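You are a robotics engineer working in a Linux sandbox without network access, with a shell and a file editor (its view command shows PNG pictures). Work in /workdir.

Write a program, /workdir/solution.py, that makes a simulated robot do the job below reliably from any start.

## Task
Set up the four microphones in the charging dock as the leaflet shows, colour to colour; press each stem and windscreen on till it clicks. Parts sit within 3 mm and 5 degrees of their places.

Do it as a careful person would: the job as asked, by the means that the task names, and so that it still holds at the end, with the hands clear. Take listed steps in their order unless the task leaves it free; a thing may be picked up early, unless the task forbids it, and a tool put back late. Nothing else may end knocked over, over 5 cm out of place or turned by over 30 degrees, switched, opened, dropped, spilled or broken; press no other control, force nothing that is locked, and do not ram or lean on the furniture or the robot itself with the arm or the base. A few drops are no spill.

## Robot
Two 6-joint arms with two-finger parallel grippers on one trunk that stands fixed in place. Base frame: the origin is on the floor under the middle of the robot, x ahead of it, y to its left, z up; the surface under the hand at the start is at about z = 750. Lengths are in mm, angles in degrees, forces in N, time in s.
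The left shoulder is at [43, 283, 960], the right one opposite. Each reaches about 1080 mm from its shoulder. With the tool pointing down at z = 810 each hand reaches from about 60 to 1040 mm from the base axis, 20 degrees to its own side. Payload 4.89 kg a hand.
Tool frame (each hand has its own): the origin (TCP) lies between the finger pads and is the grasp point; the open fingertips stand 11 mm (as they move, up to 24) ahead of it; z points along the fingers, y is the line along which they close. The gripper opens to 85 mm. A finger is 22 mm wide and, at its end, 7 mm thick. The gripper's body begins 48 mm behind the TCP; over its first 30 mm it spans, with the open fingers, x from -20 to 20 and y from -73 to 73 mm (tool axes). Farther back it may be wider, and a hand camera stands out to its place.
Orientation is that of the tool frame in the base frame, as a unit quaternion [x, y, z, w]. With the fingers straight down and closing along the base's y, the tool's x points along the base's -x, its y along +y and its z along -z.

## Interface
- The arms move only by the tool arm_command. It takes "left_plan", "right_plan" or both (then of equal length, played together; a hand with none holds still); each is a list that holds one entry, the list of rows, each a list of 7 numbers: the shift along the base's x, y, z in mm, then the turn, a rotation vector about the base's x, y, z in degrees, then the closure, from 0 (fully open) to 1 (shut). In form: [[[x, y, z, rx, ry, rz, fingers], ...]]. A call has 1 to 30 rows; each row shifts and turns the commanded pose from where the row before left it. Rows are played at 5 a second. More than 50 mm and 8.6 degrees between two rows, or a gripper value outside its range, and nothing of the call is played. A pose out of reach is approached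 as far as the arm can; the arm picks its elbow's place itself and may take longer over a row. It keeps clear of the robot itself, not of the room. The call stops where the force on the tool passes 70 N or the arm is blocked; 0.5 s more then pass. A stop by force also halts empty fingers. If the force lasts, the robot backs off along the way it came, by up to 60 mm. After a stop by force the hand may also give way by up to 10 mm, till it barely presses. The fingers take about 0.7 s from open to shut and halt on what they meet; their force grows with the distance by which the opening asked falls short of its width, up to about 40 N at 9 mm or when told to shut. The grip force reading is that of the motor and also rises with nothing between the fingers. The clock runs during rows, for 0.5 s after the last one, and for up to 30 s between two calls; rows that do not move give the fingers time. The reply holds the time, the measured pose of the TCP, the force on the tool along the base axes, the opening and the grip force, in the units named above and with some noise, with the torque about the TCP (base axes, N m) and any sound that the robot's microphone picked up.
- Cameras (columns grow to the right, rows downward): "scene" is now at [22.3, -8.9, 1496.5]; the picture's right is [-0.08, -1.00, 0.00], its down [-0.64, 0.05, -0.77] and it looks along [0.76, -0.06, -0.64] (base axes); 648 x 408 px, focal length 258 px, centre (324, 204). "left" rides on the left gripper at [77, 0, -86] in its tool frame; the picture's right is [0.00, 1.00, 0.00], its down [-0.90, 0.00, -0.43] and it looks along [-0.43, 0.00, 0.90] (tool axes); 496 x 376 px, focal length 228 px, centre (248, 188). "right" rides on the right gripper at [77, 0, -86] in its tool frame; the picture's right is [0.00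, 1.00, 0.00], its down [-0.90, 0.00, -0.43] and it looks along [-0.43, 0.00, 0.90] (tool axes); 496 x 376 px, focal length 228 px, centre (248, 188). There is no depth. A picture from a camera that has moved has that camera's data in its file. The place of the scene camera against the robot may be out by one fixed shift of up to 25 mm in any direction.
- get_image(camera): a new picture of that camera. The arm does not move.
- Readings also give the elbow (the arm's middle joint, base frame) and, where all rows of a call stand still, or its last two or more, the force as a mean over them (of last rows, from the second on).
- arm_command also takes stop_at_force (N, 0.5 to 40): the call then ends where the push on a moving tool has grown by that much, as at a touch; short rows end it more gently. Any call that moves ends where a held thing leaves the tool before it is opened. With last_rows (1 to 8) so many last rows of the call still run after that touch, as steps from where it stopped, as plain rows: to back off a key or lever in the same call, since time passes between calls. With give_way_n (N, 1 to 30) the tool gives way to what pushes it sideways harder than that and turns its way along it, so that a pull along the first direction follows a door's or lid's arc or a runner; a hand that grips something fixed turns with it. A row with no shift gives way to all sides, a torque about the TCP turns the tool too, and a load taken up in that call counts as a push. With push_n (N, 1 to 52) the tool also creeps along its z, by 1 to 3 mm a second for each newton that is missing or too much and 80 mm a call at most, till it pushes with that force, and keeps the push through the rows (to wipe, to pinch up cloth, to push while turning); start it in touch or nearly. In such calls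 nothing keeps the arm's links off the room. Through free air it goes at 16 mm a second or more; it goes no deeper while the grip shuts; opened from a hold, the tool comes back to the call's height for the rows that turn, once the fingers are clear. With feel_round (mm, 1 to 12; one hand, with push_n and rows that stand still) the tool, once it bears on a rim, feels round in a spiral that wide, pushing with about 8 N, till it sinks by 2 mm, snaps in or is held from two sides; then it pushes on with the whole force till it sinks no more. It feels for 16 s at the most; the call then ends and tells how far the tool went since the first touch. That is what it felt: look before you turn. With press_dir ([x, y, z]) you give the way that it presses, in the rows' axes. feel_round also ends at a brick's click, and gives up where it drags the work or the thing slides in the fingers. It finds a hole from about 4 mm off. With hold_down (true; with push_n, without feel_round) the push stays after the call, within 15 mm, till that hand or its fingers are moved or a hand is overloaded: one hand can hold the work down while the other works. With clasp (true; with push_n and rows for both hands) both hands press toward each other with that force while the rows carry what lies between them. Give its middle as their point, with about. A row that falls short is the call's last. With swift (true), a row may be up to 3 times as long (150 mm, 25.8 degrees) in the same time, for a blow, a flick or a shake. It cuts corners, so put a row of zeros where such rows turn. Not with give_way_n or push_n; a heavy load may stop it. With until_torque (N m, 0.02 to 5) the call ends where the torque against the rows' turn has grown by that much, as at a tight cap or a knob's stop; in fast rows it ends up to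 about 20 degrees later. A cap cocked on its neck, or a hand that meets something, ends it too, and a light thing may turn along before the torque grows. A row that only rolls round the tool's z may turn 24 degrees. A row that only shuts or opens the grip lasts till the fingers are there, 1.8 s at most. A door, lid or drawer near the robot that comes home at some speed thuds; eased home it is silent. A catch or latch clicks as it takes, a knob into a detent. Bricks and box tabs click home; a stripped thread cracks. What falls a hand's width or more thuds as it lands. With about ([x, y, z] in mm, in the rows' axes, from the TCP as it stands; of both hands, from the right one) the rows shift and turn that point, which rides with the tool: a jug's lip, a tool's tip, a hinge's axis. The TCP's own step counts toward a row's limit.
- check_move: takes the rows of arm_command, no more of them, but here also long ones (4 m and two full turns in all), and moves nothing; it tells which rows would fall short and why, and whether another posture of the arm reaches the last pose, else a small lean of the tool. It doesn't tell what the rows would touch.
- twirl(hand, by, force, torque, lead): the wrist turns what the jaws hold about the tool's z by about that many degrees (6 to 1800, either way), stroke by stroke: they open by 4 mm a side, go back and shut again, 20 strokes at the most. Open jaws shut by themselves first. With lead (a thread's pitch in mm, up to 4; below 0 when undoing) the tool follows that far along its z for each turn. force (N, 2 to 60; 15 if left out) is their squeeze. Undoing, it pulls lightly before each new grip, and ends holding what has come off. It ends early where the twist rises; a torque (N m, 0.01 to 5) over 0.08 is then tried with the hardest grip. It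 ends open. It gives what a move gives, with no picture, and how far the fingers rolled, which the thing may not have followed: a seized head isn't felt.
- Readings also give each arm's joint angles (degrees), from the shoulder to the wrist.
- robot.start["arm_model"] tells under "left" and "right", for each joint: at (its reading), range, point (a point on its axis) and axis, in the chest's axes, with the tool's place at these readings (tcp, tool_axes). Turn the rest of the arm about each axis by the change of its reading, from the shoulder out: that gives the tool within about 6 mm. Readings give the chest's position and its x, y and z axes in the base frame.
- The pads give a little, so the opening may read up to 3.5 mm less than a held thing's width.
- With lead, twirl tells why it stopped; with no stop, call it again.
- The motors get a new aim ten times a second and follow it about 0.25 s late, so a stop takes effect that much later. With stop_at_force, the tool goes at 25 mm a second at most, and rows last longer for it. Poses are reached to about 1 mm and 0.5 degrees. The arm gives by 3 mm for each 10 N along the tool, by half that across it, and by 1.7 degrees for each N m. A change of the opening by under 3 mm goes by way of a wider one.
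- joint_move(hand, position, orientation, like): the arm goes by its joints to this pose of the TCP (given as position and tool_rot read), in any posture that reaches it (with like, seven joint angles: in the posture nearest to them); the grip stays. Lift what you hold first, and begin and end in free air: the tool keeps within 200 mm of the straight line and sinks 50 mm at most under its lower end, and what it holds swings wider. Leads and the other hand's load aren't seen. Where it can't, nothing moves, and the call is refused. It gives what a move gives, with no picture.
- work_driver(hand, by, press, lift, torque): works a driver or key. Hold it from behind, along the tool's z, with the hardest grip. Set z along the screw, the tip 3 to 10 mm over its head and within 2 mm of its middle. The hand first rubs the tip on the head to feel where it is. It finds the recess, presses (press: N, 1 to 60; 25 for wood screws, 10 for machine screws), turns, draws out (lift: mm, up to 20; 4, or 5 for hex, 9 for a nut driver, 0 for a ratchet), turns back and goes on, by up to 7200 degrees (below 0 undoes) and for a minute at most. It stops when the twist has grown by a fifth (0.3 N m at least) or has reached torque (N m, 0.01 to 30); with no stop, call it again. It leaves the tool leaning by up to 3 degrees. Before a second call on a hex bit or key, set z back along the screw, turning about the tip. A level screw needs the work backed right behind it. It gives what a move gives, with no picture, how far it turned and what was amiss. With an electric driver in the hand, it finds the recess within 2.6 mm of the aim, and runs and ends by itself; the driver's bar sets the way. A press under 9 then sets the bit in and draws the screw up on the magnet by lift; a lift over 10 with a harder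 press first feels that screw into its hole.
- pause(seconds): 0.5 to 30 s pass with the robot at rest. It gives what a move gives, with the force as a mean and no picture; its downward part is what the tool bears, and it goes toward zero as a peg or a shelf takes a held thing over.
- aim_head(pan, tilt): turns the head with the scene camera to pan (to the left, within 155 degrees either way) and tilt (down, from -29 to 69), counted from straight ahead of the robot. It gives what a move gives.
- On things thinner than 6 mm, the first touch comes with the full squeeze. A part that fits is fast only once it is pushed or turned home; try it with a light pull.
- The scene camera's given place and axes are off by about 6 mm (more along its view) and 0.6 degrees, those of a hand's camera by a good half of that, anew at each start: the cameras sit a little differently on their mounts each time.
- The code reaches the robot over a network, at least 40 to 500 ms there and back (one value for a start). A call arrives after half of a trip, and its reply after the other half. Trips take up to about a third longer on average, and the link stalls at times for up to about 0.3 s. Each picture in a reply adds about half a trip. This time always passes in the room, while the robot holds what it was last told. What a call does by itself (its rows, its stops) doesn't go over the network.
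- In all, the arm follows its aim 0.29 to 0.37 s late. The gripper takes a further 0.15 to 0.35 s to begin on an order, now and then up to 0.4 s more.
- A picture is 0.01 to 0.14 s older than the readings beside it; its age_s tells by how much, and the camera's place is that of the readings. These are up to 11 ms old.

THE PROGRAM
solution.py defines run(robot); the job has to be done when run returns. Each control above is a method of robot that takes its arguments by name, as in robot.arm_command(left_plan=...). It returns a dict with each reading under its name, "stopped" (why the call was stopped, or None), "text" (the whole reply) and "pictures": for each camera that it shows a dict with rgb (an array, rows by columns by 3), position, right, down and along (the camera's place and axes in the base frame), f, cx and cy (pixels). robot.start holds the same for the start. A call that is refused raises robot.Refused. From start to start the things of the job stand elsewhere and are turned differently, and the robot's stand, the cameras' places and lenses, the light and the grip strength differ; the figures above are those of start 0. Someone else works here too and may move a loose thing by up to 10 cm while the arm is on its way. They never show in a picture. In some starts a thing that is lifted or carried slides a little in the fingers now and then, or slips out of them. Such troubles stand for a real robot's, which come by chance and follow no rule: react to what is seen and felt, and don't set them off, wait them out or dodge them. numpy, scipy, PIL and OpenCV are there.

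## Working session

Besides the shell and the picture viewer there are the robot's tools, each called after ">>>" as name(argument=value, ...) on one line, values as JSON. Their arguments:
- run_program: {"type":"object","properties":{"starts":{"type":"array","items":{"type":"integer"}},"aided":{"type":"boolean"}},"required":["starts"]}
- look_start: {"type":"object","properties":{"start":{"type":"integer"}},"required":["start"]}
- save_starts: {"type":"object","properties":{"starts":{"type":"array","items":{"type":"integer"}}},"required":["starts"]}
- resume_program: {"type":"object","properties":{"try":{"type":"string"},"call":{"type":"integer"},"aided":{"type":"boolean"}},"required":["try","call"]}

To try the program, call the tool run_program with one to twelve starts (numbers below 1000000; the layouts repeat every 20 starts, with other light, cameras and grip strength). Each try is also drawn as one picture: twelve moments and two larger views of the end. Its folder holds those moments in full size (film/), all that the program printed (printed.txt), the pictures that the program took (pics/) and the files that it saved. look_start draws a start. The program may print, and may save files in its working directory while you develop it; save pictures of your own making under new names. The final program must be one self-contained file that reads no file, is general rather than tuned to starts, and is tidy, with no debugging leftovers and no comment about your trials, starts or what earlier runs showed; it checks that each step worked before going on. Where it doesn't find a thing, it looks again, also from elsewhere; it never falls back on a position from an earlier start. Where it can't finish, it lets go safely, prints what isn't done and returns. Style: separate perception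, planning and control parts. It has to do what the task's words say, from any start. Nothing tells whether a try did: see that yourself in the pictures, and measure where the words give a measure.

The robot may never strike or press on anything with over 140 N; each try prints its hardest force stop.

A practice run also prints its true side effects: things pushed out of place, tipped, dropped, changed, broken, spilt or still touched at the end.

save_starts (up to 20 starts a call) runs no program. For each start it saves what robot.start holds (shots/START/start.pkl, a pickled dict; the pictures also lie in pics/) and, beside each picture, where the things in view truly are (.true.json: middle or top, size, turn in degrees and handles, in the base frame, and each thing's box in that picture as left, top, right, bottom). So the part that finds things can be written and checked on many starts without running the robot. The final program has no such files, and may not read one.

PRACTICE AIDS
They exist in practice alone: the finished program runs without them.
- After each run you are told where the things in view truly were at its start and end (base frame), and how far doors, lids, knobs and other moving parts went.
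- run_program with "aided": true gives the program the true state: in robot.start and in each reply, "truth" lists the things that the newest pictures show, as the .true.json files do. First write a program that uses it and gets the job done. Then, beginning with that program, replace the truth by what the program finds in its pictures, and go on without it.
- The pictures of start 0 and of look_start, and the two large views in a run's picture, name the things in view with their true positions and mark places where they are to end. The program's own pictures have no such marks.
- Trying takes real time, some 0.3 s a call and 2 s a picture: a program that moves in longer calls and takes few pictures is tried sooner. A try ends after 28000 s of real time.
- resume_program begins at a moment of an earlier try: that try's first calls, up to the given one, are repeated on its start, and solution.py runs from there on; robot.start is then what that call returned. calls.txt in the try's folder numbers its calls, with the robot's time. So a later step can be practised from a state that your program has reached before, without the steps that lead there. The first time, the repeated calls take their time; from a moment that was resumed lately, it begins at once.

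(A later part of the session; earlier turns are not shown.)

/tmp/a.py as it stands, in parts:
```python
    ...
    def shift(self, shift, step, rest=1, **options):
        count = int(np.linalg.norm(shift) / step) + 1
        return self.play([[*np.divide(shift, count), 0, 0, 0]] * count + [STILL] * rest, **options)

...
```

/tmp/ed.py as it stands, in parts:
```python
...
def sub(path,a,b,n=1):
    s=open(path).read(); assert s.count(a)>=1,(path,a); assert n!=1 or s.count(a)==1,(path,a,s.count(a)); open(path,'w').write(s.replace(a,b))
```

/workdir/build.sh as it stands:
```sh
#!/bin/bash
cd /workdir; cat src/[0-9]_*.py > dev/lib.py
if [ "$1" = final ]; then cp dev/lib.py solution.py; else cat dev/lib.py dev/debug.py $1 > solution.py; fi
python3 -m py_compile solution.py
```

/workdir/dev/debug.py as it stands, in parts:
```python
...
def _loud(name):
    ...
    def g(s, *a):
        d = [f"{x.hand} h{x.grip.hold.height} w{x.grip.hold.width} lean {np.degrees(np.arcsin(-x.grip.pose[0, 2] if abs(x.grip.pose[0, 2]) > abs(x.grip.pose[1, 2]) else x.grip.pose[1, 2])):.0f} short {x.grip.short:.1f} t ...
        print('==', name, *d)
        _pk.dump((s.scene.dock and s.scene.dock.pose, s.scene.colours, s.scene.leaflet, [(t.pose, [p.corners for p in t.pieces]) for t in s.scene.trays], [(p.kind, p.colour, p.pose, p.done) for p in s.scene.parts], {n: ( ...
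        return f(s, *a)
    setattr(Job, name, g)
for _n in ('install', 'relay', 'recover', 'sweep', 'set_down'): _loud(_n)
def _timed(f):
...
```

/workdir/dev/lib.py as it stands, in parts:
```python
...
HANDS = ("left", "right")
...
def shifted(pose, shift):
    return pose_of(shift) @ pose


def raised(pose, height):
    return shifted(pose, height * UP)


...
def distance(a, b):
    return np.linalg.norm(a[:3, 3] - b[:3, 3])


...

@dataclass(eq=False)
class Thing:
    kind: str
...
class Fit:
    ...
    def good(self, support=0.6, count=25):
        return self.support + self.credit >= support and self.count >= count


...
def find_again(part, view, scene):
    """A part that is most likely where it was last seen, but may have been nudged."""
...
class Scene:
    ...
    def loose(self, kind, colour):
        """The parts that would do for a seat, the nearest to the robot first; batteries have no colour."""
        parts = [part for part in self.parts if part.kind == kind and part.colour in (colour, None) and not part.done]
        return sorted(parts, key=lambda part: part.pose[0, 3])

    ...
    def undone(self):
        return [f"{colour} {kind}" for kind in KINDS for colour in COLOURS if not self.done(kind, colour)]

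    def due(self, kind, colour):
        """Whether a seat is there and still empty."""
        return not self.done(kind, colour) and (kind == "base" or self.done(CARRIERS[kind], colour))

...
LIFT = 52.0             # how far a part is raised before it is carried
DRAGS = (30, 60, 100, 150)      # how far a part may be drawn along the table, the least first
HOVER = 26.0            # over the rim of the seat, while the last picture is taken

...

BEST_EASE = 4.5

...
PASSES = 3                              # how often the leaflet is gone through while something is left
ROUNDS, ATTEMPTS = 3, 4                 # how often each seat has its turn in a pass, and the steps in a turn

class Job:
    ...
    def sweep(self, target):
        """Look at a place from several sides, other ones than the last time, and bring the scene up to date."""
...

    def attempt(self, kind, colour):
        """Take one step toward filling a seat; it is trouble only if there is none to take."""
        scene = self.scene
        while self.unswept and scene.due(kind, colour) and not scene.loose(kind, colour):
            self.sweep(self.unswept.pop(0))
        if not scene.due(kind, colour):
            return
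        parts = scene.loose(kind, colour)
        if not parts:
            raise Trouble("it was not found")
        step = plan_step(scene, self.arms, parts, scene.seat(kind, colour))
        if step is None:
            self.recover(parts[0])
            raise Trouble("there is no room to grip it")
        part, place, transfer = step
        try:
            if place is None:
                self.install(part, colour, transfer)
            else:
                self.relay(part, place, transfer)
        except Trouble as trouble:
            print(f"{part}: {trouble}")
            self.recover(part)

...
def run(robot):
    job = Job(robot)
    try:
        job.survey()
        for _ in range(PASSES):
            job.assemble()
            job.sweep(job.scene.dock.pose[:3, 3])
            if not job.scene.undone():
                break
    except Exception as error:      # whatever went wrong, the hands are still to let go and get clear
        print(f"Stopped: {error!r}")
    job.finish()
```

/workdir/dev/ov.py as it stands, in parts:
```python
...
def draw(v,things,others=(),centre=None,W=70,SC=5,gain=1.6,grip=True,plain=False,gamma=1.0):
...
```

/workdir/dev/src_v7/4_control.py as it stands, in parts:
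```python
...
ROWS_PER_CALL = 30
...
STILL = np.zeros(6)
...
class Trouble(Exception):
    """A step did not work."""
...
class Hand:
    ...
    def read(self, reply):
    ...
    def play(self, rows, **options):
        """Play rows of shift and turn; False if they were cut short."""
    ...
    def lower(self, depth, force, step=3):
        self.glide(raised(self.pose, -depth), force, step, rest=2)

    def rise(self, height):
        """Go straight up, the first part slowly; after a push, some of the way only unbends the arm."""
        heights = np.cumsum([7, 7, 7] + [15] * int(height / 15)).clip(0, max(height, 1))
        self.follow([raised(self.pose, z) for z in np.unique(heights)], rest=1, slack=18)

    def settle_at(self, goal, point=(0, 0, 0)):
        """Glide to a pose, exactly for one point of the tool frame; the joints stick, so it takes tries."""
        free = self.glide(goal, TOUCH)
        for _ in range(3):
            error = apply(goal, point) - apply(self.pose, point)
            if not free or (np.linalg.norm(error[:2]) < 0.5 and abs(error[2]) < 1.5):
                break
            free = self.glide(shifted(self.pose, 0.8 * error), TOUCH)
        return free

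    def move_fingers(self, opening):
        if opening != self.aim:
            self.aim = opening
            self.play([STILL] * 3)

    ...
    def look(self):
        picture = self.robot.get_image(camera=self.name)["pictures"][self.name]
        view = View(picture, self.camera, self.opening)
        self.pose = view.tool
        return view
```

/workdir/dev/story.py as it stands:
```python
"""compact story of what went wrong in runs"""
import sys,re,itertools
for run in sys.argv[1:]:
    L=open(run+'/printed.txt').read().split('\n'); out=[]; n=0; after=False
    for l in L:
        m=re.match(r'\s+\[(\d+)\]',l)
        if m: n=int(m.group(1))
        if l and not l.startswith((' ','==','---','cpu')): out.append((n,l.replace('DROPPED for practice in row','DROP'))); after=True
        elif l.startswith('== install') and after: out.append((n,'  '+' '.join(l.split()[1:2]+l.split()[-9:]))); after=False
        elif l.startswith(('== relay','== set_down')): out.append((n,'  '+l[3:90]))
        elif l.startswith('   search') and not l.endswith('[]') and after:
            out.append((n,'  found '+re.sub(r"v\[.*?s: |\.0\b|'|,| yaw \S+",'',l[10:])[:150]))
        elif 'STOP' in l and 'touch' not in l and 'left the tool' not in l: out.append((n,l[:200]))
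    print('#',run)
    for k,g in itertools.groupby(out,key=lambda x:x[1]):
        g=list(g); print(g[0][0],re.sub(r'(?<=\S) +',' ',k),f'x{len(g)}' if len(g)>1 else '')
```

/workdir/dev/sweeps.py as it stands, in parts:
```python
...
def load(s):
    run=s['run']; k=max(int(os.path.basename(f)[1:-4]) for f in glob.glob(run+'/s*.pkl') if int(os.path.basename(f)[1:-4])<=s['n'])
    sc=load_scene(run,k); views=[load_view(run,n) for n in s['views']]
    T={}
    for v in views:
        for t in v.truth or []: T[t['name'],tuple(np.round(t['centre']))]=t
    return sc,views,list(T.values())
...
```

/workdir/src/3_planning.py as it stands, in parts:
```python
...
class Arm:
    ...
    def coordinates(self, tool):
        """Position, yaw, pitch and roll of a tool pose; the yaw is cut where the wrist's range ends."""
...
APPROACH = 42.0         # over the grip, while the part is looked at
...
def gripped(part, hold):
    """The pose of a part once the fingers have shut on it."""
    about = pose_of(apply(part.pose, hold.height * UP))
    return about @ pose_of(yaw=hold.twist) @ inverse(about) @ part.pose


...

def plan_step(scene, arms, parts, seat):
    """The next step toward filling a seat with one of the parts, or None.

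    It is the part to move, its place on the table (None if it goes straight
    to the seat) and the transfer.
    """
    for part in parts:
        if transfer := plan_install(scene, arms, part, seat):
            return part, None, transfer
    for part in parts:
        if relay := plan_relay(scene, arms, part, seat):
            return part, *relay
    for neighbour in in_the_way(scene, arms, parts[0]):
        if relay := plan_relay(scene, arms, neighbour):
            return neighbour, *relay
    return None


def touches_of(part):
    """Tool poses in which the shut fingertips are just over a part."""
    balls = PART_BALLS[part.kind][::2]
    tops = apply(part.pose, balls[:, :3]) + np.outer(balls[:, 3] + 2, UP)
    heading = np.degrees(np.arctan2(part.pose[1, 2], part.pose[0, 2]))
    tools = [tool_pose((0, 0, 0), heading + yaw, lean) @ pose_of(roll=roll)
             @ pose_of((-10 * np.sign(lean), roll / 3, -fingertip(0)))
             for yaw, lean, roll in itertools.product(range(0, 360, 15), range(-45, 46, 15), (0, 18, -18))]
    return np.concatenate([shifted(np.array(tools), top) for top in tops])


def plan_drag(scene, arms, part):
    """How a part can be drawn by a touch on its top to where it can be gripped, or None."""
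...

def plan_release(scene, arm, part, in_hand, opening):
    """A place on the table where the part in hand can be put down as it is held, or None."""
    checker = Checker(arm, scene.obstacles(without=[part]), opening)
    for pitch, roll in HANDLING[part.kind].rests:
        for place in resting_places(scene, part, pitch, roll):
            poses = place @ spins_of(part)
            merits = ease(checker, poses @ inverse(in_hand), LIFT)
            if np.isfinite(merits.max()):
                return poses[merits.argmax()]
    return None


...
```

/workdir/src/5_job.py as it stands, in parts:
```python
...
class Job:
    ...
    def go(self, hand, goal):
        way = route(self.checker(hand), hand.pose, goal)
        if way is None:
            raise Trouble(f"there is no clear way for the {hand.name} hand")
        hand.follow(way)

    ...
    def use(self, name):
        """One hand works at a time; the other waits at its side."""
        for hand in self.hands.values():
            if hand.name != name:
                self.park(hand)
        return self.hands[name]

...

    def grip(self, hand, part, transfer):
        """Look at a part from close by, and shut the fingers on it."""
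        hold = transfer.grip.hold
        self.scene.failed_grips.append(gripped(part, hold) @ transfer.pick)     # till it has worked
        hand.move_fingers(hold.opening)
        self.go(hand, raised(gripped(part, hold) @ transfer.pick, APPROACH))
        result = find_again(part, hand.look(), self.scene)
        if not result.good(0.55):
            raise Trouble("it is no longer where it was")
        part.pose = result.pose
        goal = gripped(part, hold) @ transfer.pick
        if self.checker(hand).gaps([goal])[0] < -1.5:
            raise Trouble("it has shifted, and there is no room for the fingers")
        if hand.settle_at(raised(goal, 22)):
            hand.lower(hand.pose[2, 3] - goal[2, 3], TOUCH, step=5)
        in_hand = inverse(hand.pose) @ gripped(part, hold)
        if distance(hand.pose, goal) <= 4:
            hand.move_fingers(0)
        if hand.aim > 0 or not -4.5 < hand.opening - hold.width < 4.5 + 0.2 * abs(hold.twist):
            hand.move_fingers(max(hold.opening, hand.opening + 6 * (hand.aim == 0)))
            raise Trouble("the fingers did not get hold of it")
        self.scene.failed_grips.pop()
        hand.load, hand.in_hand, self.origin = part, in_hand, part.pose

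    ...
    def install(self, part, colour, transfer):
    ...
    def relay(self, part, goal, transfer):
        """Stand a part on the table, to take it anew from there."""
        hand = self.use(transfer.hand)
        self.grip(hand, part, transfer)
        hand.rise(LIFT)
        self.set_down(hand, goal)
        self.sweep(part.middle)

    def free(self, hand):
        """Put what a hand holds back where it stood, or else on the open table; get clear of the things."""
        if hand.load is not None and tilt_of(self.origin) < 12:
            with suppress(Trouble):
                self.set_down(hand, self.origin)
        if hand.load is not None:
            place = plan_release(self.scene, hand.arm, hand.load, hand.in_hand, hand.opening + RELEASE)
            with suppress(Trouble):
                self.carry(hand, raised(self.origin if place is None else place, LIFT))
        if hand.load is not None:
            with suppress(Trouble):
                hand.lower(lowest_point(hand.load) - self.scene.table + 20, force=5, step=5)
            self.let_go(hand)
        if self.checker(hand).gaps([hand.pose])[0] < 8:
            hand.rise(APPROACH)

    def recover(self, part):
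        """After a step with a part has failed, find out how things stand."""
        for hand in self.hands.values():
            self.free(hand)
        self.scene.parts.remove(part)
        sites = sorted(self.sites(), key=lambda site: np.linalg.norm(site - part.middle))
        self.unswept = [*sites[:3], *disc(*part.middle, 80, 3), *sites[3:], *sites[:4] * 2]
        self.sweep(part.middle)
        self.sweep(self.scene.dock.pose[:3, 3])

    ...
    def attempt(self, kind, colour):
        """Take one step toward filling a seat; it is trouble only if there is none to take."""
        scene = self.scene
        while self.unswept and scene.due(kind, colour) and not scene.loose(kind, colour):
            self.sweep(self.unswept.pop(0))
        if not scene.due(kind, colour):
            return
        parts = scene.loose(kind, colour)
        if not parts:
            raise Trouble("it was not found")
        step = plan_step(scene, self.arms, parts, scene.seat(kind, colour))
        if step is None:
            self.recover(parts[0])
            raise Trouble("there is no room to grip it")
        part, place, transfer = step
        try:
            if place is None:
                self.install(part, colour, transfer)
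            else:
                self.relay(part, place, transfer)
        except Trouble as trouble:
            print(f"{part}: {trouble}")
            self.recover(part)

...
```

```bash
cd /workdir; export OMP_NUM_THREADS=1 OPENBLAS_NUM_THREADS=1; python3 - <<'E'
import sys,re; sys.path.insert(0,'dev')
from ed import sub
P='src/3_planning.py'; J='src/5_job.py'; C='src/4_control.py'
sub(P,'PART_BALLS[part.kind][::2]','PART_BALLS[part.kind][::-2]')
s=open(P).read()
a=s.index('def touches_of(part):'); b=s.index('def plan_release(')
drag=s[a:b]; s=s[:a]+s[b:]
s=s.replace('def plan_step(',drag+'def plan_step(')
open(P,'w').write(s)
sub(P,'''    It is the part to move, its place on the table (None if it goes straight
    to the seat) and the transfer.
''','''    It is the part to move, its place on the table (None if it is not to be
    put down there) and the transfer or drag.
''')
sub(P,'''            return neighbour, *relay
    return None
''','''            return neighbour, *relay
    for part in parts:
        if drag := plan_drag(scene, arms, part):
            return part, None, drag
    return None
''')
sub(C,'''    def settle_at(self''','''    def draw(self, shift, force):
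        """Slide the fingertips along, bearing down on what they touch."""
        count = min(int(np.linalg.norm(shift) / 3) + 1, ROWS_PER_CALL - 3)
        rows = [STILL] * 3 + [[*shift / count, 0, 0, 0]] * count
        self.play(rows, push_n=force, press_dir=[0, 0, -1])

    def settle_at(self''')
sub(J,'''    def grip(self, hand, part, transfer):
        """Look at a part from close by, and shut the fingers on it."""
        hold = transfer.grip.hold
        self.scene.failed_grips.append(gripped(part, hold) @ transfer.pick)     # till it has worked
        hand.move_fingers(hold.opening)
        self.go(hand, raised(gripped(part, hold) @ transfer.pick, APPROACH))
        result = find_again(part, hand.look(), self.scene)
        if not result.good(0.55):
            raise Trouble("it is no longer where it was")
        part.pose = result.pose
        goal''','''    def approach(self, hand, part, tool, opening):
        """Get over the pose in which the fingers are to meet a part, and look at the part from there."""
        self.scene.failed_grips.append(tool)        # till it has worked
        hand.move_fingers(opening)
        self.go(hand, raised(tool, APPROACH))
        result = find_again(part, hand.look(), self.scene)
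        if not result.good(0.55):
            raise Trouble("it is no longer where it was")
        part.pose = result.pose

    def grip(self, hand, part, transfer):
        hold = transfer.grip.hold
        self.approach(hand, part, gripped(part, hold) @ transfer.pick, hold.opening)
        goal''')
sub(J,'''    def free(self, hand):''','''    def drag(self, part, drag):
        """Draw a part out of a tight place, and see where it has got to."""
        hand, before = self.use(drag.hand), part.middle
        self.approach(hand, part, drag.touch, 0)
        touch = shifted(drag.touch, part.middle - before)
        if hand.settle_at(raised(touch, 12)):
            hand.lower(12 + 14, force=3, step=2)
        if not hand.stopped or distance(hand.pose, touch) > 12:
            raise Trouble("the fingertips did not meet it")
        hand.draw(drag.shift, force=5)
        hand.rise(APPROACH)
        part.pose = shifted(part.pose, drag.shift)
        self.recover(part)

    def free(self, hand):''')
sub(J,'''        part, place, transfer = step
        try:
            if place is None:
                self.install(part, colour, transfer)
            else:
                self.relay(part, place, transfer)
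''','''        part, place, move = step
        try:
            if isinstance(move, Drag):
                self.drag(part, move)
            elif place is None:
                self.install(part, colour, move)
            else:
                self.relay(part, place, move)
''')
sub(J,'''        """After a step with a part has failed, find out how things stand."""
        for hand in self.hands.values():
            self.free(hand)
        self.scene.parts.remove(part)
''','''        """Find out how things stand when a part may not be where it is thought to be."""
        for hand in self.hands.values():
            self.free(hand)
        self.scene.parts = [other for other in self.scene.parts if other is not part]
''')
sub('dev/debug.py',"for _n in ('install', 'relay', 'recover', 'sweep', 'set_down')","for _n in ('install', 'relay', 'recover', 'sweep', 'set_down', 'drag')")
sub('dev/debug.py',"else x.name if isinstance(x, Hand)","else f'{x.hand} {s.arms[x.hand].coordinates(x.touch).round()} {x.shift.round()}' if isinstance(x, Drag) else x.name if isinstance(x, Hand)")
E
./build.sh; sed -n 222,236p runs/024_start13/calls.txt | cut -c1-150
```

```text
222 513.1 s arm_command
223 517.3 s arm_command
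224 517.4 s get_image
225 520.5 s arm_command
226 520.5 s get_image
227 523.6 s arm_command
228 523.7 s get_image
229 527.0 s arm_command
230 527.1 s get_image
231 530.4 s arm_command
232 534.7 s arm_command
233 534.8 s get_image
234 536.7 s arm_command
235 537.8 s arm_command
236 540.0 s arm_command
```

```bash
cd /workdir; python3 -c "
import pickle; st=pickle.load(open('shots/13/start.pkl','rb')); print(repr(st['arm_model']))" > /tmp/am.txt; cat > dev/resume.py <<E

# ---- practice only: start in the middle of a try ----
_run2 = run
def run(robot):
    class R:
        Refused = robot.Refused
        def __getattr__(s, n): return getattr(robot, n)
    r = R(); st = dict(robot.start); print('keys', list(st), list(st.get('pictures', {})))
    st.update(robot.pause(seconds=0.5))
    st['pictures'] = {h: robot.get_image(camera=h)['pictures'][h] for h in HANDS}
    st.setdefault('arm_model', $(cat /tmp/am.txt))
    r.start = st
    _run2(r)
E
./build.sh dev/resume.py
```

```text
(no output)
```

>>> resume_program(try="024_start13", call=228, aided=true)

```text
start 13: the program ran to its end; ended at 7456 s after 2986 calls; force stops 0; side effects: none; picture: runs/027_start13/film.png
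truly, at the start (base frame, mm): microphone base middle [829.0, -328.0, 787.0], turned 3.0 degrees; battery pack middle [671.0, 192.0, 790.0], turned -91.0 degrees; microphone base middle [673.0, -338.0, 787.0], turned 3.0 degrees; battery pack middle [749.0, 191.0, 790.0], turned -91.0 degrees; microphone base middle [907.0, -324.0, 787.0], turned 3.0 degrees; battery pack middle [827.0, 190.0, 790.0], turned -91.0 degrees; microphone base middle [751.0, -333.0, 787.0], turned 3.0 degrees; battery pack middle [905.0, 189.0, 790.0], turned -91.0 degrees; gooseneck stem middle [748.0, 104.0, 860.0], turned -91.0 degrees; foam windscreen middle [905.0, 143.0, 790.0], turned -91.0 degrees; gooseneck stem middle [904.0, 102.0, 860.0], turned -91.0 degrees; foam windscreen middle [827.0, 144.0, 790.0], turned -91.0 degrees; gooseneck stem middle [670.0, 105.0, 860.0], turned -91.0 degrees; foam windscreen middle [749.0, 145.0, 790.0], turned -91.0 degrees; gooseneck stem middle [826.0, 103.0, 860.0], turned -91.0 degrees; foam windscreen middle [671.0, 146.0, 790.0], turned -91.0 degrees
truly, at the end (base frame, mm): microphone base middle [805.0, 25.0, 779.0], turned -90.0 degrees; battery pack middle [835.0, -195.0, 790.0], turned -90.0 degrees; microphone base middle [807.0, -48.0, 779.0], turned -90.0 degrees; microphone base middle [805.0, -121.0, 779.0], turned -90.0 degrees; battery pack middle [837.0, -47.0, 790.0], turned -90.0 degrees; microphone base middle [805.0, -195.0, 779.0], turned -90.0 degrees; battery pack middle [835.0, 25.0, 790.0], turned 90.0 degrees; gooseneck stem middle [802.0, 25.0, 871.0], turned -92.0 degrees; foam windscreen middle [802.0, 25.0, 953.0], turned -9.0 degrees; gooseneck stem middle [804.0, -48.0, 871.0], turned -71.0 degrees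; foam windscreen middle [804.0, -48.0, 953.0], turned -34.0 degrees; gooseneck stem middle [802.0, -121.0, 871.0], turned -88.0 degrees; foam windscreen middle [802.0, -121.0, 953.0], turned -14.0 degrees; gooseneck stem middle [802.0, -195.0, 871.0], turned -135.0 degrees; foam windscreen middle [802.0, -195.0, 953.0], turned -173.0 degrees; carrying board middle [790.0, -331.0, 760.0], turned -87.0 degrees
.5, -1.0, -0.7] w 40.6 0.2   
   [2962] t7410.8 r 2r d[-1.  -0.1 -0.4] {'stop_at_force': 8.0} at [670.5, 153.1, 823.5] F [-0.3, -0.8, 0.1] w 40.6 0.0   
   [2963] t7412.9 r 7r d[  0.    0.  -21.8] {'stop_at_force': 8.0} at [670.7, 152.9, 802.0] F [-0.5, 0.2, -0.4] w 40.6 0.0   
   [2964] t7414.9 r 3r d[0. 0. 0.]  at [670.7, 152.9, 802.0] F [-0.5, -0.4, 0.4] w 27.7 31.8   
   [2965] t7417.0 r 7r d[ 0.  0. 52.]  at [670.7, 153.2, 854.0] F [-0.1, 0.3, 0.4] w 27.7 31.8   
   [2966] t7421.8 r 18r d[ 130.2 -349.4  162.7]  at [801.1, -196.5, 1017.3] F [0.7, 0.0, -0.4] w 27.7 31.8   
   fit held yellow windscreen v[2967] s0.86 n90 at [ 801.8 -196.2  984.3] tilt 0.8 moved [ 0.5 -0.6 -0.8] truth [802.0, -196.0, 1006.0] yaw -173.0 tilt 0 err [-0.4 -0.1 -1.7] pred  [-0.7  0.4 -0.9]
   fit yellow stem v[2967] s0.86 n102 at [ 801.1 -194.7  782. ] yaw 0.0 tilt 0.2 moved [-0.2  0.7  0. ] truth [802.0, -195.0, 871.0] yaw -135.0 tilt 0 err [-1.1  0.  -0.5] pred  [-0.9 -0.7 -0.5]
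   [2968] t7424.0 r 6r d[ -0.7   0.9 -22.3] {'stop_at_force': 8.0} at [800.4, -195.7, 995.1] F [0.3, 0.1, -0.9] w 27.7 31.7   
   [2969] t7425.2 r 2r d[ 0.   0.6 -0.5] {'stop_at_force': 8.0} at [800.5, -194.5, 993.9] F [0.0, -0.4, -0.5] w 27.7 31.4   
   [2970] t7428.4 r 13r d[  0.    0.  -32.8] {'stop_at_force': 6} at [801.6, -195.0, 964.8] F [1.1, -0.3, -0.6] w 27.7 32.0 STOP stopped in row 13 (right hand): touch  ('HEARD', 'snap')
   [2971] t7430.1 r 3r d[0. 0. 0.]  at [801.6, -195.0, 964.8] F [0.3, 0.4, -0.3] w 38.2 0.0   
   [2972] t7432.1 r 6r d[ 0.  0. 42.]  at [801.7, -194.9, 1007.2] F [0.2, -0.4, 0.7] w 38.2 0.0   
   fit yellow windscreen v[2973] s0.97 n102 at [ 801.4 -194.7  932.9] yaw 0.3 tilt 0.2 moved [ 0.7  0.4 -0.1] truth [802.0, -195.0, 953.0] yaw -173.0 tilt 0 err [-0.6  0.3 -0.1] pred  [-1.3 -0.1 -0. ]
== sweep [805. -85. 772.]
   [2974] t7437.5 r 20r d[  6.9  38.4 -18.4]  at [808.7, -156.6, 988.7] F [-0.5, 0.1, -0.2] w 38.2 0.1   
   [2975] t7439.9 r 3r d[0. 0. 0.]  at [808.7, -156.6, 988.7] F [0.0, 0.5, 0.4] w 85.1 0.1   
   [2977] t7443.6 r 13r d[-90.9 -13.9 -25.9]  at [717.1, -170.0, 962.2] F [0.4, 1.1, -0.6] w 85.1 0.0   
   [2979] t7447.7 r 15r d[75.4 90.7 37.3]  at [792.7, -80.3, 999.8] F [-0.9, 0.2, 0.7] w 85.1 0.0   
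   [2981] t7450.7 r 9r d[-40.5  62.6  14.3]  at [752.9, -16.4, 1013.9] F [-0.8, 0.8, 0.2] w 85.1 0.0   
   [2983] t7455.8 r 16r d[-233.  -383.5   76.1]  at [518.8, -400.2, 1091.0] F [-0.6, 0.4, 0.1] w 85.1 0.1   
All four microphones are set up.
cpu 1073.6
-
```

```bash
cd /workdir; python3 dev/story.py runs/027_start13 | cut -c1-170 | awk 'NR<=70'; grep -E "^(red|blue|green|yellow)? ?(base|battery|stem|windscreen):" runs/027_start13/printed.txt | sort | uniq -c | sort -rn; grep -c "== sweep" runs/027_start13/printed.txt; grep -n "== drag" runs/027_start13/printed.txt
```

```text
# runs/027_start13
0 keys ['stopped', 'text', 'time', 'left_position', 'left_tool_rot', 'left_force', 'left_ft_torque', 'left_grip_width', 'left_grasp_force', 'left_joint angles', 'left_elb
31   found stem red [[747.8 103.3 772.1] y-58 t0 truth [748 104 861] tilt 0 err [-0.1 -0.7 -0.4]] 
31   found stem blue [[903.7 101.8 772.1] y-5 t0 truth [904 102 861] tilt 0 err [-0.3 -0.2 -0.4]] 
31   found stem green [[670. 104.4 772.2] y27 t0 truth [670 105 861] tilt 0 err [ 0.1 -0.6 -0.3]] 
31   found windscreen red [[904.3 142.6 770.2] y-19 t0 truth [905 143 790] tilt 0 err [-0.7 -0.4 0.2]] 
31   found windscreen blue [[826.3 143.5 770.2] y2 t0 truth [827 144 790] tilt 0 err [-0.7 -0.5 0.2]] 
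31   found windscreen green [[748.2 144.3 770.3] y-2 t0 truth [749 145 790] tilt 0 err [-0.8 -0.7 0.3]] 
31   found windscreen yellow [[670.4 145.2 770.4] y85 t0 truth [671 146 790] tilt 0 err [-0.6 -0.8 0.4]] 
66   found stem yellow [[813. 81.3 757.6] y-90 t90 truth [725 82 758] tilt 90 err [-0.5 -0.7 -0.4]] 
83   found stem yellow [[811.2 72.3 757.9] y-95 t90 truth [723 80 758] tilt 90 err [ 0. -0.1 -0. ]] 
122   found stem yellow [[810. 82.5 757.4] y89 t90 truth [723 85 758] tilt 90 err [-1.5 -0.4 -0.5] [810.1 83. 765.4] y87 t90 truth [723 85 758] tilt 90 err [- 
149   found stem yellow [[810.5 82.1 755.5] y91 t89 truth [723 85 758] tilt 90 err [-1. -1.5 -0.9]] 
152 yellow stem: it is no longer where it was 
161   found stem yellow [[811.5 84.7 757.7] y-89 t90 truth [723 85 758] tilt 90 err [-0. -0.9 -0.3]] 
171   install right h165 w11.2 lean 0 short 0.0 tw0.0 m9.0 
308   relay yellow stem [ 605. -178. 758.] left h165 w11.2 lean 90 short 0.0 tw0 m7.2 
312 yellow stem: it has shifted, and there is no room for the fingers 
330   found stem yellow [[792.2 86. 757.7] y-89 t90 truth [705 88 758] tilt 90 err [-1.3 -4.2 -0.3]] 
330   relay yellow stem [ 605. -178. 758.] left h165 w11.2 lean -90 short 0.0 tw0 m6.5 
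334 yellow stem: it is no longer where it was 
352   found stem yellow [[792.6 85.9 757.7] y91 t90 truth [705 88 758] tilt 90 err [-0.9 -3.2 -0.2]] 
352   relay yellow stem [ 605. -178. 758.] left h165 w11.2 lean 90 short 0.0 tw0 m4.4 
356 yellow stem: it is no longer where it was 
434   found stem yellow [[789.9 90.4 761. ] y-155 t82 truth [705 88 758] tilt 90 err [ -0.2 -18.5 15.7]] 
434   install right h165 w11.2 lean -45 short 0.0 tw0.0 m3.2 
438 yellow stem: it is no longer where it was 
602   found stem yellow [[792.1 83.1 760.3] y92 t90 truth [705 88 758] tilt 90 err [-1.3 -6.9 2.6] [795.7 81.4 768.8] y93 t90 truth [705 88 758] tilt 90 err [  
602   relay yellow stem [ 605. -178. 758.] left h165 w11.2 lean -90 short 0.0 tw0 m5.2 
606 yellow stem: it is no longer where it was 
684   found stem yellow [[791.8 84.5 758.3] y-91 t89 truth [705 88 758] tilt 90 err [-1.7 -4.2 1.9]] 
684   install right h165 w11.2 lean -60 short 0.0 tw0.0 m-0.7 
688 yellow stem: it is no longer where it was 
847   found stem yellow [[792.5 77.2 766.7] y85 t90 truth [705 88 758] tilt 90 err [-0.7 -3.7 8.7]] 
847   relay yellow stem [ 605. -178. 758.] left h165 w11.2 lean 90 short 0.0 tw0 m3.7 
851 yellow stem: it is no longer where it was 
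869   found stem yellow [[790.5 86.7 763.1] y97 t86 truth [705 88 758] tilt 90 err [-2.5 -8.1 10.9]] 
869   install right h19 w28 lean 0 short 0.0 tw0.0 m8.7 
931 yellow stem: it is no longer where it was 
1011   found stem yellow [[795.4 81.6 767.3] y-93 t89 truth [705 88 758] tilt 90 err [ 2.1 -10.9 10.3]] 
1011   install right h158 w11.2 lean -50 short 0.0 tw0.0 m-2.5 
1015 yellow stem: it has shifted, and there is no room for the fingers 
1179   found stem yellow [[795.4 82.4 766.4] y101 t89 truth [705 88 758] tilt 90 err [ 2.1 -11.1 10.3]] 
1179   install right h158 w11.2 lean 50 short 0.0 tw0.0 m-2.5 
1182 yellow stem: it is no longer where it was 
1346   found stem yellow [[791.4 89.1 752.9] y119 t82 truth [705 88 758] tilt 90 err [ -0.4 -11.6 6.5]] 
1346   install right h165 w11.2 lean -55 short 0.0 tw0.0 m1.5 
1350 yellow stem: it is no longer where it was 
1396   found stem yellow [[789.6 74.7 764.9] y84 t90 truth [705 88 758] tilt 90 err [-3.5 -5.1 6.9]] 
1396   install right h165 w11.2 lean -60 short 0.0 tw0.0 m-1.1 
1400 yellow stem: it has shifted, and there is no room for the fingers 
1479   found stem yellow [[792.2 79.7 766.8] y87 t90 truth [705 88 758] tilt 90 err [-1.2 -5.2 8.5]] 
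1479   install right h165 w11.2 lean 60 short 0.0 tw0.0 m-2.4 
1486 yellow stem: the fingers did not get hold of it 
1505   found stem yellow [[791.9 84.2 754.4] y114 t81 truth [705 88 758] tilt 90 err [ -0.1 -10.1 11. ]] 
1505   install right h165 w11.2 lean -50 short 0.0 tw0.0 m-0.5 
1517 yellow stem: the fingers did not get hold of it 
1596   found stem yellow [[789.3 89.4 758.6] y-137 t80 truth [705 88 758] tilt 90 err [ -0.3 -19.1 16.8]] 
1596   install right h165 w11.2 lean 45 short 0.0 tw0.0 m3.0 
1604 yellow stem: the fingers did not get hold of it 
1763   found stem yellow [[789.4 90.4 761.1] y-149 t82 truth [705 88 758] tilt 90 err [ -0.5 -18.9 16. ]] 
1763   install right h105 w7.4 lean -30 short 0.0 tw0.0 m1.5 
1767 yellow stem: it is no longer where it was 
1931   found stem yellow [[791.8 80.8 769.3] y-89 t90 truth [705 88 758] tilt 90 err [ -1.6 -11.6 11.4]] 
1931   install right h165 w11.2 lean -60 short 0.0 tw0.0 m-2.7 
1935 yellow stem: it is no longer where it was 
2099   found stem yellow [[792.7 83.8 765.5] y92 t90 truth [705 88 758] tilt 90 err [-0.7 -7.2 7.4]] 
2099   install right h165 w11.2 lean 60 short 0.0 tw0.0 m-4.8 
2102 yellow stem: it is no longer where it was 
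2253   found stem yellow [[788.7 86.9 762.2] y-106 t88 truth [705 88 758] tilt 90 err [-4.6 -4.8 7.6]] 
     18 yellow stem: it is no longer where it was
      4 yellow stem: it has shifted, and there is no room for the fingers
      3 yellow stem: the fingers did not get hold of it
310
68:== drag yellow stem left [647.  68. 790.  -0. -15.  18.] [-30.   0.   0.]
93:== drag yellow stem left [711.  66. 790.  10. -45.  18.] [-30.   3.   0.]
123:== drag yellow stem left [628.  82. 791. -76.  30.  18.] [-30.   1.   0.]
150:== drag yellow stem right [640.  70. 790. -31.  45.  18.] [-30.   1.   0.]
227:== drag yellow stem left [744.  71. 790.  -1. -15.  18.] [-30.   1.  -0.]
```

```bash
cd /workdir; python3 dev/story.py runs/027_start13 | cut -c1-170 | awk 'NR>70'; for r in 68,80 93,104 123,135 227,240; do sed -n ${r}p runs/027_start13/printed.txt | cut -c1-330; echo; done; sed -n 1p runs/027_start13/printed.txt | cut -c1-600; grep -E "leant|hardest" runs/027_start13/printed.txt | cut -c1-250 | head
```

```text
2253   install right h158 w11.2 lean 60 short 0.0 tw0.0 m-3.3 
2256 yellow stem: it is no longer where it was 
2275   found stem yellow [[791.6 88.5 767.5] y97 t90 truth [705 88 758] tilt 90 err [-1.3 -9.8 9.5]] 
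2283   found stem yellow [[792.6 83.7 755.7] y-101 t86 truth [705 88 758] tilt 90 err [-0.7 -5. 4.5]] 
2283   install right h165 w11.2 lean -60 short 0.0 tw0.0 m-4.8 
2287 yellow stem: it is no longer where it was 
2366   found stem yellow [[794.5 82. 768.1] y93 t90 truth [705 88 758] tilt 90 err [ 1.1 -10.3 10.1]] 
2366   install right h165 w11.2 lean 55 short 0.0 tw0.0 m-6.3 
2369 yellow stem: it is no longer where it was 
2533   found stem yellow [[790.4 87.2 763.3] y133 t83 truth [705 88 758] tilt 90 err [ -0.2 -19.9 16.8]] 
2533   install right h105 w7.4 lean 30 short 0.0 tw0.0 m1.6 
2536 yellow stem: it is no longer where it was 
2699   found stem yellow [[795.4 81.4 768.7] y93 t90 truth [705 88 758] tilt 90 err [ 2. -11. 10.7]] 
2699   install right h158 w11.2 lean -50 short 0.0 tw0.0 m-7.8 
2703 yellow stem: it has shifted, and there is no room for the fingers 
2889   found stem yellow [[792.2 86.7 757.8] y92 t90 truth [705 88 758] tilt 90 err [-1.2 -4.6 -0.2]] 
2889   relay yellow stem [ 605. -178. 758.] left h165 w11.2 lean -90 short 0.0 tw0 m1.6 
2893 yellow stem: it is no longer where it was 
2937   found stem yellow [[789.9 75.5 764.7] y85 t90 truth [705 88 758] tilt 90 err [-3.2 -4.8 6.7]] 
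2937   install right h165 w11.2 lean 60 short 0.0 tw0.0 m-6.4 
2983 All four microphones are set up. 
2983 - 
== drag yellow stem left [647.  68. 790.  -0. -15.  18.] [-30.   0.   0.]
   [68] t709.0 r 16r d[-310.1 -364.8   96.3]  at [520.1, -400.5, 1089.0] F [0.9, 0.3, 0.1] w 85.2 0.1   
   [69] t711.3 l 3r d[0. 0. 0.]  at [520.6, 399.9, 1089.8] F [0.3, -0.2, 0.6] w 0.0 24.9   
   [70] t715.7 l 18r d[ 126.7 -331.7 -257.4]  at [646.9, 67.8, 832.0] F [0.7, 0.0, -0.2] w 0.0 25.0   
   fit yellow stem v[71] s0.99 n77 at [814.4  82.1 757.7] yaw -90.2 tilt 89.9 moved [1.4 0.8 0.1] truth [725.0, 82.0, 758.0] yaw 90.0 tilt 90 err [ 0.9  0.3 -0.2] pred  [-0.5 -0.7 -0.4]
   [72] t718.1 l 7r d[  1.4   1.1 -29.5] {'stop_at_force': 8.0} at [648.4, 69.5, 803.2] F [-0.2, -0.2, 0.2] w 0.0 24.9   
   [73] t721.2 l 16r d[  0.   0. -26.] {'stop_at_force': 3} at [648.7, 68.8, 784.8] F [-0.4, -1.2, 2.2] w 0.0 25.7 STOP stopped in row 13 (left hand): touch  
   [74] t724.6 l 13r d[-30.   0.   0.] {'push_n': 5, 'press_dir': [0, 0, -1]} at [619.2, 69.5, 775.9] F [3.0, -0.9, 3.4] w 0.0 24.9   
   [75] t726.5 l 6r d[ 0.  0. 42.]  at [618.4, 68.4, 815.2] F [0.3, 0.3, -0.3] w 0.0 25.0   
== recover yellow stem
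== sweep [696.  82. 758.]
   [76] t730.8 l 17r d[ 63.3  65.7 182. ]  at [681.5, 134.3, 997.1] F [-0.2, 0.4, 0.3] w 0.0 25.7   
   [77] t733.1 l 3r d[0. 0. 0.]  at [681.4, 134.3, 997.2] F [0.4, -0.1, -0.2] w 85.1 0.0   

== drag yellow stem left [711.  66. 790.  10. -45.  18.] [-30.   3.   0.]
   [94] t782.3 r 16r d[-242.7 -370.6  101.1]  at [520.5, -401.3, 1090.5] F [-0.1, 0.7, -0.3] w 85.2 0.1   
   [95] t784.6 l 3r d[0. 0. 0.]  at [520.7, 399.1, 1090.4] F [0.2, 0.4, 0.1] w 0.0 25.9   
   [96] t789.6 l 20r d[ 190.7 -332.9 -258.5]  at [710.7, 66.8, 832.0] F [-0.6, 0.5, -0.2] w 0.0 25.0   
   fit yellow stem v[97] s0.84 n298 at [811.5  72.  758.3] yaw -99.3 tilt 89.6 moved [ 0.4 -0.3  0.4] truth [723.0, 80.0, 758.0] yaw -96.0 tilt 90 err [ 0.3 -0.7  1. ] pred  [ 0.  -0.1 -0. ]
   [98] t792.0 l 7r d[  0.5  -1.4 -29.9] {'stop_at_force': 8.0} at [712.7, 65.5, 801.9] F [0.4, 0.3, -0.2] w 0.0 25.9   
   [99] t793.1 l 2r d[-0.8  0.   0.8] {'stop_at_force': 8.0} at [711.2, 65.8, 802.5] F [-0.1, -0.3, 0.3] w 0.0 25.6   
   [100] t794.2 l 2r d[ 0.4 -0.2  0.3] {'stop_at_force': 8.0} at [711.3, 65.8, 802.5] F [0.8, -0.6, -0.8] w 0.0 26.1   
   [101] t795.4 l 2r d[ 0.4 -0.2  0.3] {'stop_at_force': 8.0} at [712.1, 64.9, 802.6] F [0.4, 0.0, 0.4] w 0.0 26.1   
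   [102] t798.7 l 16r d[  0.   0. -26.] {'stop_at_force': 3} at [711.8, 64.6, 782.0] F [0.2, -1.0, -0.1] w 0.0 25.4 STOP stopped in row 14 (left hand): touch  
   [103] t802.1 l 13r d[-29.9   2.6   0. ] {'push_n': 5, 'press_dir': [0, 0, -1]} at [683.4, 67.3, 774.6] F [3.3, -1.3, 4.7] w 0.0 25.5   
   [104] t804.0 l 6r d[ 0.  0. 42.]  at [683.0, 67.7, 814.1] F [-0.6, 0.0, 1.1] w 0.0 25.4   

== drag yellow stem left [628.  82. 791. -76.  30.  18.] [-30.   1.   0.]
   [124] t864.9 r 16r d[-289.1 -366.9   96.9]  at [519.3, -399.6, 1089.9] F [-0.4, 0.9, 0.1] w 85.2 0.0   
   [125] t867.2 l 3r d[0. 0. 0.]  at [519.9, 398.9, 1089.6] F [0.6, 1.0, -0.6] w 0.0 19.5   
   [126] t871.8 l 19r d[ 107.8 -317.4 -256.9]  at [627.6, 81.2, 833.0] F [-0.2, -0.1, 0.2] w 0.0 20.1   
   fit yellow stem v[127] s0.98 n82 at [811.6  82.4 757.4] yaw 88.6 tilt 90.0 moved [ 1.6 -0.2  0. ] truth [723.0, 85.0, 758.0] yaw -92.0 tilt 90 err [ 0.1 -0.2 -0.5] pred  [-1.5 -0.4 -0.5]
   [128] t874.3 l 8r d[  2.    0.6 -30.5] {'stop_at_force': 8.0} at [629.7, 83.1, 801.5] F [0.4, 0.2, 0.0] w 0.0 20.0   
   [129] t875.5 l 2r d[-0.3 -1.1  0.9] {'stop_at_force': 8.0} at [629.5, 82.0, 802.5] F [-0.3, -0.6, -0.3] w 0.0 19.8   
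   [130] t877.0 l 16r d[  0.   0. -26.] {'stop_at_force': 3} at [629.3, 80.8, 798.7] F [-0.8, -0.4, 0.9] w 0.0 19.9 STOP stopped in row 5 (left hand): touch  
   [131] t880.4 l 13r d[-30.    0.7   0. ] {'push_n': 5, 'press_dir': [0, 0, -1]} at [599.7, 82.3, 783.2] F [0.4, 0.5, 0.1] w 0.0 19.9   
   [132] t882.3 l 6r d[ 0.  0. 42.]  at [599.7, 82.3, 824.9] F [0.0, 0.0, 0.4] w 0.0 20.4   
== recover yellow stem
== sweep [693.  85. 757.]
   [133] t885.5 l 12r d[105.  -17.6 177.6]  at [704.1, 64.7, 1002.3] F [0.0, -0.4, 0.6] w 0.0 20.4   

== drag yellow stem left [744.  71. 790.  -1. -15.  18.] [-30.   1.  -0.]
   [221] t1079.0 l 3r d[0. 0. 0.]  at [802.1, 25.1, 1002.7] F [1.3, 0.1, -0.2] w 0.2 23.4   
   [222] t1082.1 l 12r d[ -58.    46.1 -170.8]  at [744.4, 71.0, 831.6] F [-0.4, 0.4, -0.3] w 0.2 24.1   
   fit yellow stem v[223] s1.00 n206 at [812.7  82.5 757.4] yaw -89.1 tilt 90.2 moved [ 2.8 -0.3  0.1] truth [723.0, 85.0, 758.0] yaw -92.0 tilt 90 err [ 1.2 -0.1 -0.9] pred  [-1.6 -0.2 -1. ]
   [224] t1084.7 l 8r d[  2.4   0.1 -30. ] {'stop_at_force': 8.0} at [746.5, 70.7, 802.1] F [1.0, 0.0, 0.6] w 0.2 24.4   
   [225] t1085.8 l 2r d[ 0.3  0.5 -0.1] {'stop_at_force': 8.0} at [746.6, 71.9, 802.2] F [0.4, 0.0, 0.3] w 0.2 24.2   
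   [226] t1087.0 l 2r d[ 0.3 -0.5 -0.2] {'stop_at_force': 8.0} at [747.4, 70.6, 802.0] F [0.3, 0.9, -0.7] w 0.2 24.0   
   [227] t1088.1 l 2r d[-0.4  0.5 -0. ] {'stop_at_force': 8.0} at [746.6, 71.7, 802.1] F [0.2, -0.3, -0.1] w 0.2 24.0   
   [228] t1090.9 l 16r d[  0.   0. -26.] {'stop_at_force': 3} at [746.8, 71.9, 784.8] F [-0.7, 0.5, 0.9] w 0.2 24.5 STOP stopped in row 11 (left hand): touch  
   [229] t1094.3 l 13r d[-30.    0.7   0. ] {'push_n': 5, 'press_dir': [0, 0, -1]} at [717.1, 72.0, 782.6] F [0.9, -1.3, 1.1] w 0.2 23.9   
   [230] t1096.2 l 6r d[ 0.  0. 42.]  at [716.9, 72.3, 824.1] F [-0.3, 0.0, -0.1] w 0.2 24.7   
== recover yellow stem
== sweep [694.  86. 757.]
   [231] t1100.7 l 18r d[-16.7  85.5 167.6]  at [699.2, 157.7, 991.2] F [1.1, -0.7, 0.4] w 0.2 24.4   

keys ['stopped', 'text', 'time', 'left_position', 'left_tool_rot', 'left_force', 'left_ft_torque', 'left_grip_width', 'left_grasp_force', 'left_joint angles', 'left_elbow', 'right_position', 'right_tool_rot', 'right_force', 'right_ft_torque', 'right_grip_width', 'right_grasp_force', 'right_joint angles', 'right_elbow', 'chest position', 'chest axes', 'head pan, tilt', 'taken', 'truth', 'pictures', 'arm_model'] ['right']
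```

```bash
cd /workdir; export OMP_NUM_THREADS=1 OPENBLAS_NUM_THREADS=1; cp -r src dev/src_v8_drag; python3 - <<'E'
import sys,re; sys.path.insert(0,'dev')
from ed import sub
P='src/3_planning.py'; J='src/5_job.py'; C='src/4_control.py'
def cut(path,a,b):
    s=open(path).read(); i=s.index(a); j=s.index(b,i); open(path,'w').write(s[:i]+s[j:])
cut(P,'def touches_of(part):','def plan_step(')
cut(P,'@dataclass\nclass Drag:','BEST_EASE = 4.5')
cut(P,'DRAGS = (','HOVER = 26.0')
sub(P,'''    It is the part to move, its place on the table (None if it is not to be
    put down there) and the transfer or drag.
''','''    It is the part to move, its place on the table (None if it goes straight
    to the seat) and the transfer.
''')
sub(P,'''    for part in parts:
        if drag := plan_drag(scene, arms, part):
            return part, None, drag
''','')
cut(C,'    def draw(self','    def settle_at(self')
cut(J,'    def drag(self','    def free(self')
sub(J,'''        part, place, move = step
        try:
            if isinstance(move, Drag):
                self.drag(part, move)
            elif place is None:
                self.install(part, colour, move)
            else:
                self.relay(part, place, move)
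''','''        part, place, transfer = step
        try:
            if place is None:
                self.install(part, colour, transfer)
            else:
                self.relay(part, place, transfer)
''')
sub(J,'''    def grip(self, hand, part, transfer):
        hold''','''    def grip(self, hand, part, transfer):
        """Shut the fingers on a part, and make sure that they hold it."""
        hold''')
sub(J,'''        while self.unswept and scene.due(kind, colour) and not scene.loose(kind, colour):
            self.sweep(self.unswept.pop(0))
        if not scene.due(kind, colour):
            return
''','''        while self.unswept and scene.due(kind, colour) and not scene.loose(kind, colour) and self.patient():
            self.sweep(self.unswept.pop(0))
        if not scene.due(kind, colour):
            return
''')
sub(J,'''    def attempt(self, kind, colour):''','''    def patient(self):
        return len(self.swept) < MOST_SWEEPS

    def attempt(self, kind, colour):''')
sub(J,'''            if not job.scene.undone():
''','''            if not job.scene.undone() or not job.patient():
''')
sub(J,'''ROUNDS, ATTEMPTS = 3, 4 ''','''MOST_SWEEPS = 120                       # after so many sweeps, what is missing is given up
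ROUNDS, ATTEMPTS = 3, 4 ''')
sub('dev/debug.py',", 'set_down', 'drag')",", 'set_down')")
sub('dev/debug.py',"else f'{x.hand} {s.arms[x.hand].coordinates(x.touch).round()} {x.shift.round()}' if isinstance(x, Drag) ","")
E
diff -r dev/src_v7 src; for r in runs/02[346]_*; do echo $r $(grep -c "== sweep" $r/printed.txt); done; ./build.sh; awk 'length>120' dev/lib.py; grep -n -i "drag" dev/lib.py
```

```text
diff -r dev/src_v7/3_planning.py src/3_planning.py
12a13
> WAITING = (520.0, 400.0, 340.0)     # where the idle hand waits: ahead, to its side and over the table
45,46c46,48
<         limits = [UPPER_ARM + FOREARM - chord, 3 * (ROLL_LIMIT - roll), out - NEAREST,
<                   wrist[:, 0] - NEAREST, tools[:, 0, 3] - NEAREST]
---
>         x, y = tools[:, :2, 3].T
>         limits = [UPPER_ARM + FOREARM - chord, 3 * (ROLL_LIMIT - roll), out - NEAREST, wrist[:, 0] - NEAREST,
>                   x - NEAREST, self.side * y + WAITING[1] - 150 + (x - WAITING[0] - 80).clip(0)]
49c51,52
<         links = [(self.foot + UPPER_ARM_OFFSET * inward, elbow + UPPER_ARM_OFFSET * inward, 50, 12),
---
>         links = [(self.foot + 160 * inward, self.foot, 70, 1),
>                  (self.foot + UPPER_ARM_OFFSET * inward, elbow + UPPER_ARM_OFFSET * inward, 50, 12),
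52c55,56
<                  (forearm_end - 35 * inward, knuckle, 56, 6),
---
>                  (forearm_end - 35 * inward, forearm_end + 15 * inward, 68, 3),
>                  (forearm_end + 40 * inward, knuckle, 56, 4),
238a243
> CHAIRS = (556, 496)     # how far before the dock the strip begins and ends that is left to the backs of chairs
365a371,379
>     def discredit(self, tools):
>         """What speaks against gripping at each tool pose: its likeness to the grips that came to nothing."""
>         doubts = np.zeros(len(tools))
>         for failed in self.failed_grips:
>             apart = np.linalg.norm(tools[:, :3, 3] - failed[:3, 3], axis=1)
>             cosine = ((tools[:, :3, :3] * failed[:3, :3]).sum((1, 2)) - 1) / 2
>             doubts += 3 * (1 - apart / 60 - np.degrees(np.arccos(cosine.clip(-1, 1))) / 45).clip(0)
>         return np.where(doubts < 7, doubts, np.inf)
> 
379c393,394
<         boxes = [obstacle(ground, (260, 0, 0), (50, 1000, 185), 15)]         # the backs of chairs
---
>         near, far = (200, 310) if self.dock is None else self.dock.pose[0, 3] - np.array(CHAIRS)
>         boxes = [obstacle(ground, ((near + far) / 2, 0, 0), ((far - near) / 2, 1000, 186), 18)]
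542,543c557
<             for failed in scene.failed_grips:
<                 merits -= [3 * (distance(tool, failed) < 12 and angle_between(tool, failed) < 12) for tool in tools]
---
>             merits -= scene.discredit(tools)
645,646c659
<     """A tool pose that shows the target just above the fingers, or None."""
<     sight = unit(np.array([0.0, -0.15, 1.0]))
---
>     """A tool pose that shows the target just above the fingers, or failing that to one side; or None."""
648c661
<     for extra, reach in itertools.product((0, 10, 20, 30), ranges):
---
>     for aside, extra, reach in itertools.product((0, 0.25, -0.25, 0.5, -0.5), (0, 10, 20, 30), ranges):
649a663
>         sight = unit(np.array([aside, -0.15, 1.0]))
diff -r dev/src_v7/5_job.py src/5_job.py
20a21
> MOST_SWEEPS = 120                       # after so many sweeps, what is missing is given up
52c53
<         goal = tool_pose((480, hand.arm.side * 480, self.scene.table + 340))
---
>         goal = tool_pose(np.multiply(WAITING, (1, hand.arm.side, 1)) + self.scene.table * UP)
134,138c135,139
<     def grip(self, hand, part, transfer):
<         """Look at a part from close by, and shut the fingers on it."""
<         hold = transfer.grip.hold
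<         hand.move_fingers(hold.opening)
<         self.go(hand, raised(gripped(part, hold) @ transfer.pick, APPROACH))
---
>     def approach(self, hand, part, tool, opening):
>         """Get over the pose in which the fingers are to meet a part, and look at the part from there."""
>         self.scene.failed_grips.append(tool)        # till it has worked
>         hand.move_fingers(opening)
>         self.go(hand, raised(tool, APPROACH))
142a144,148
> 
>     def grip(self, hand, part, transfer):
>         """Shut the fingers on a part, and make sure that they hold it."""
>         hold = transfer.grip.hold
>         self.approach(hand, part, gripped(part, hold) @ transfer.pick, hold.opening)
144d149
<         self.scene.failed_grips.append(goal)        # till it has worked
273c278
<         """After a step with a part has failed, find out how things stand."""
---
>         """Find out how things stand when a part may not be where it is thought to be."""
276c281
<         self.scene.parts.remove(part)
---
>         self.scene.parts = [other for other in self.scene.parts if other is not part]
283a289,291
>     def patient(self):
>         return len(self.swept) < MOST_SWEEPS
> 
287c295
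<         while self.unswept and scene.due(kind, colour) and not scene.loose(kind, colour):
---
>         while self.unswept and scene.due(kind, colour) and not scene.loose(kind, colour) and self.patient():
337c345
<             if not job.scene.undone():
---
>             if not job.scene.undone() or not job.patient():
runs/023_start1022 27
runs/023_start1118 30
runs/023_start1128 31
runs/023_start66 53
runs/024_start10 76
runs/024_start13 31
runs/024_start17 13
runs/026_start1001 5
runs/026_start1010 4
```

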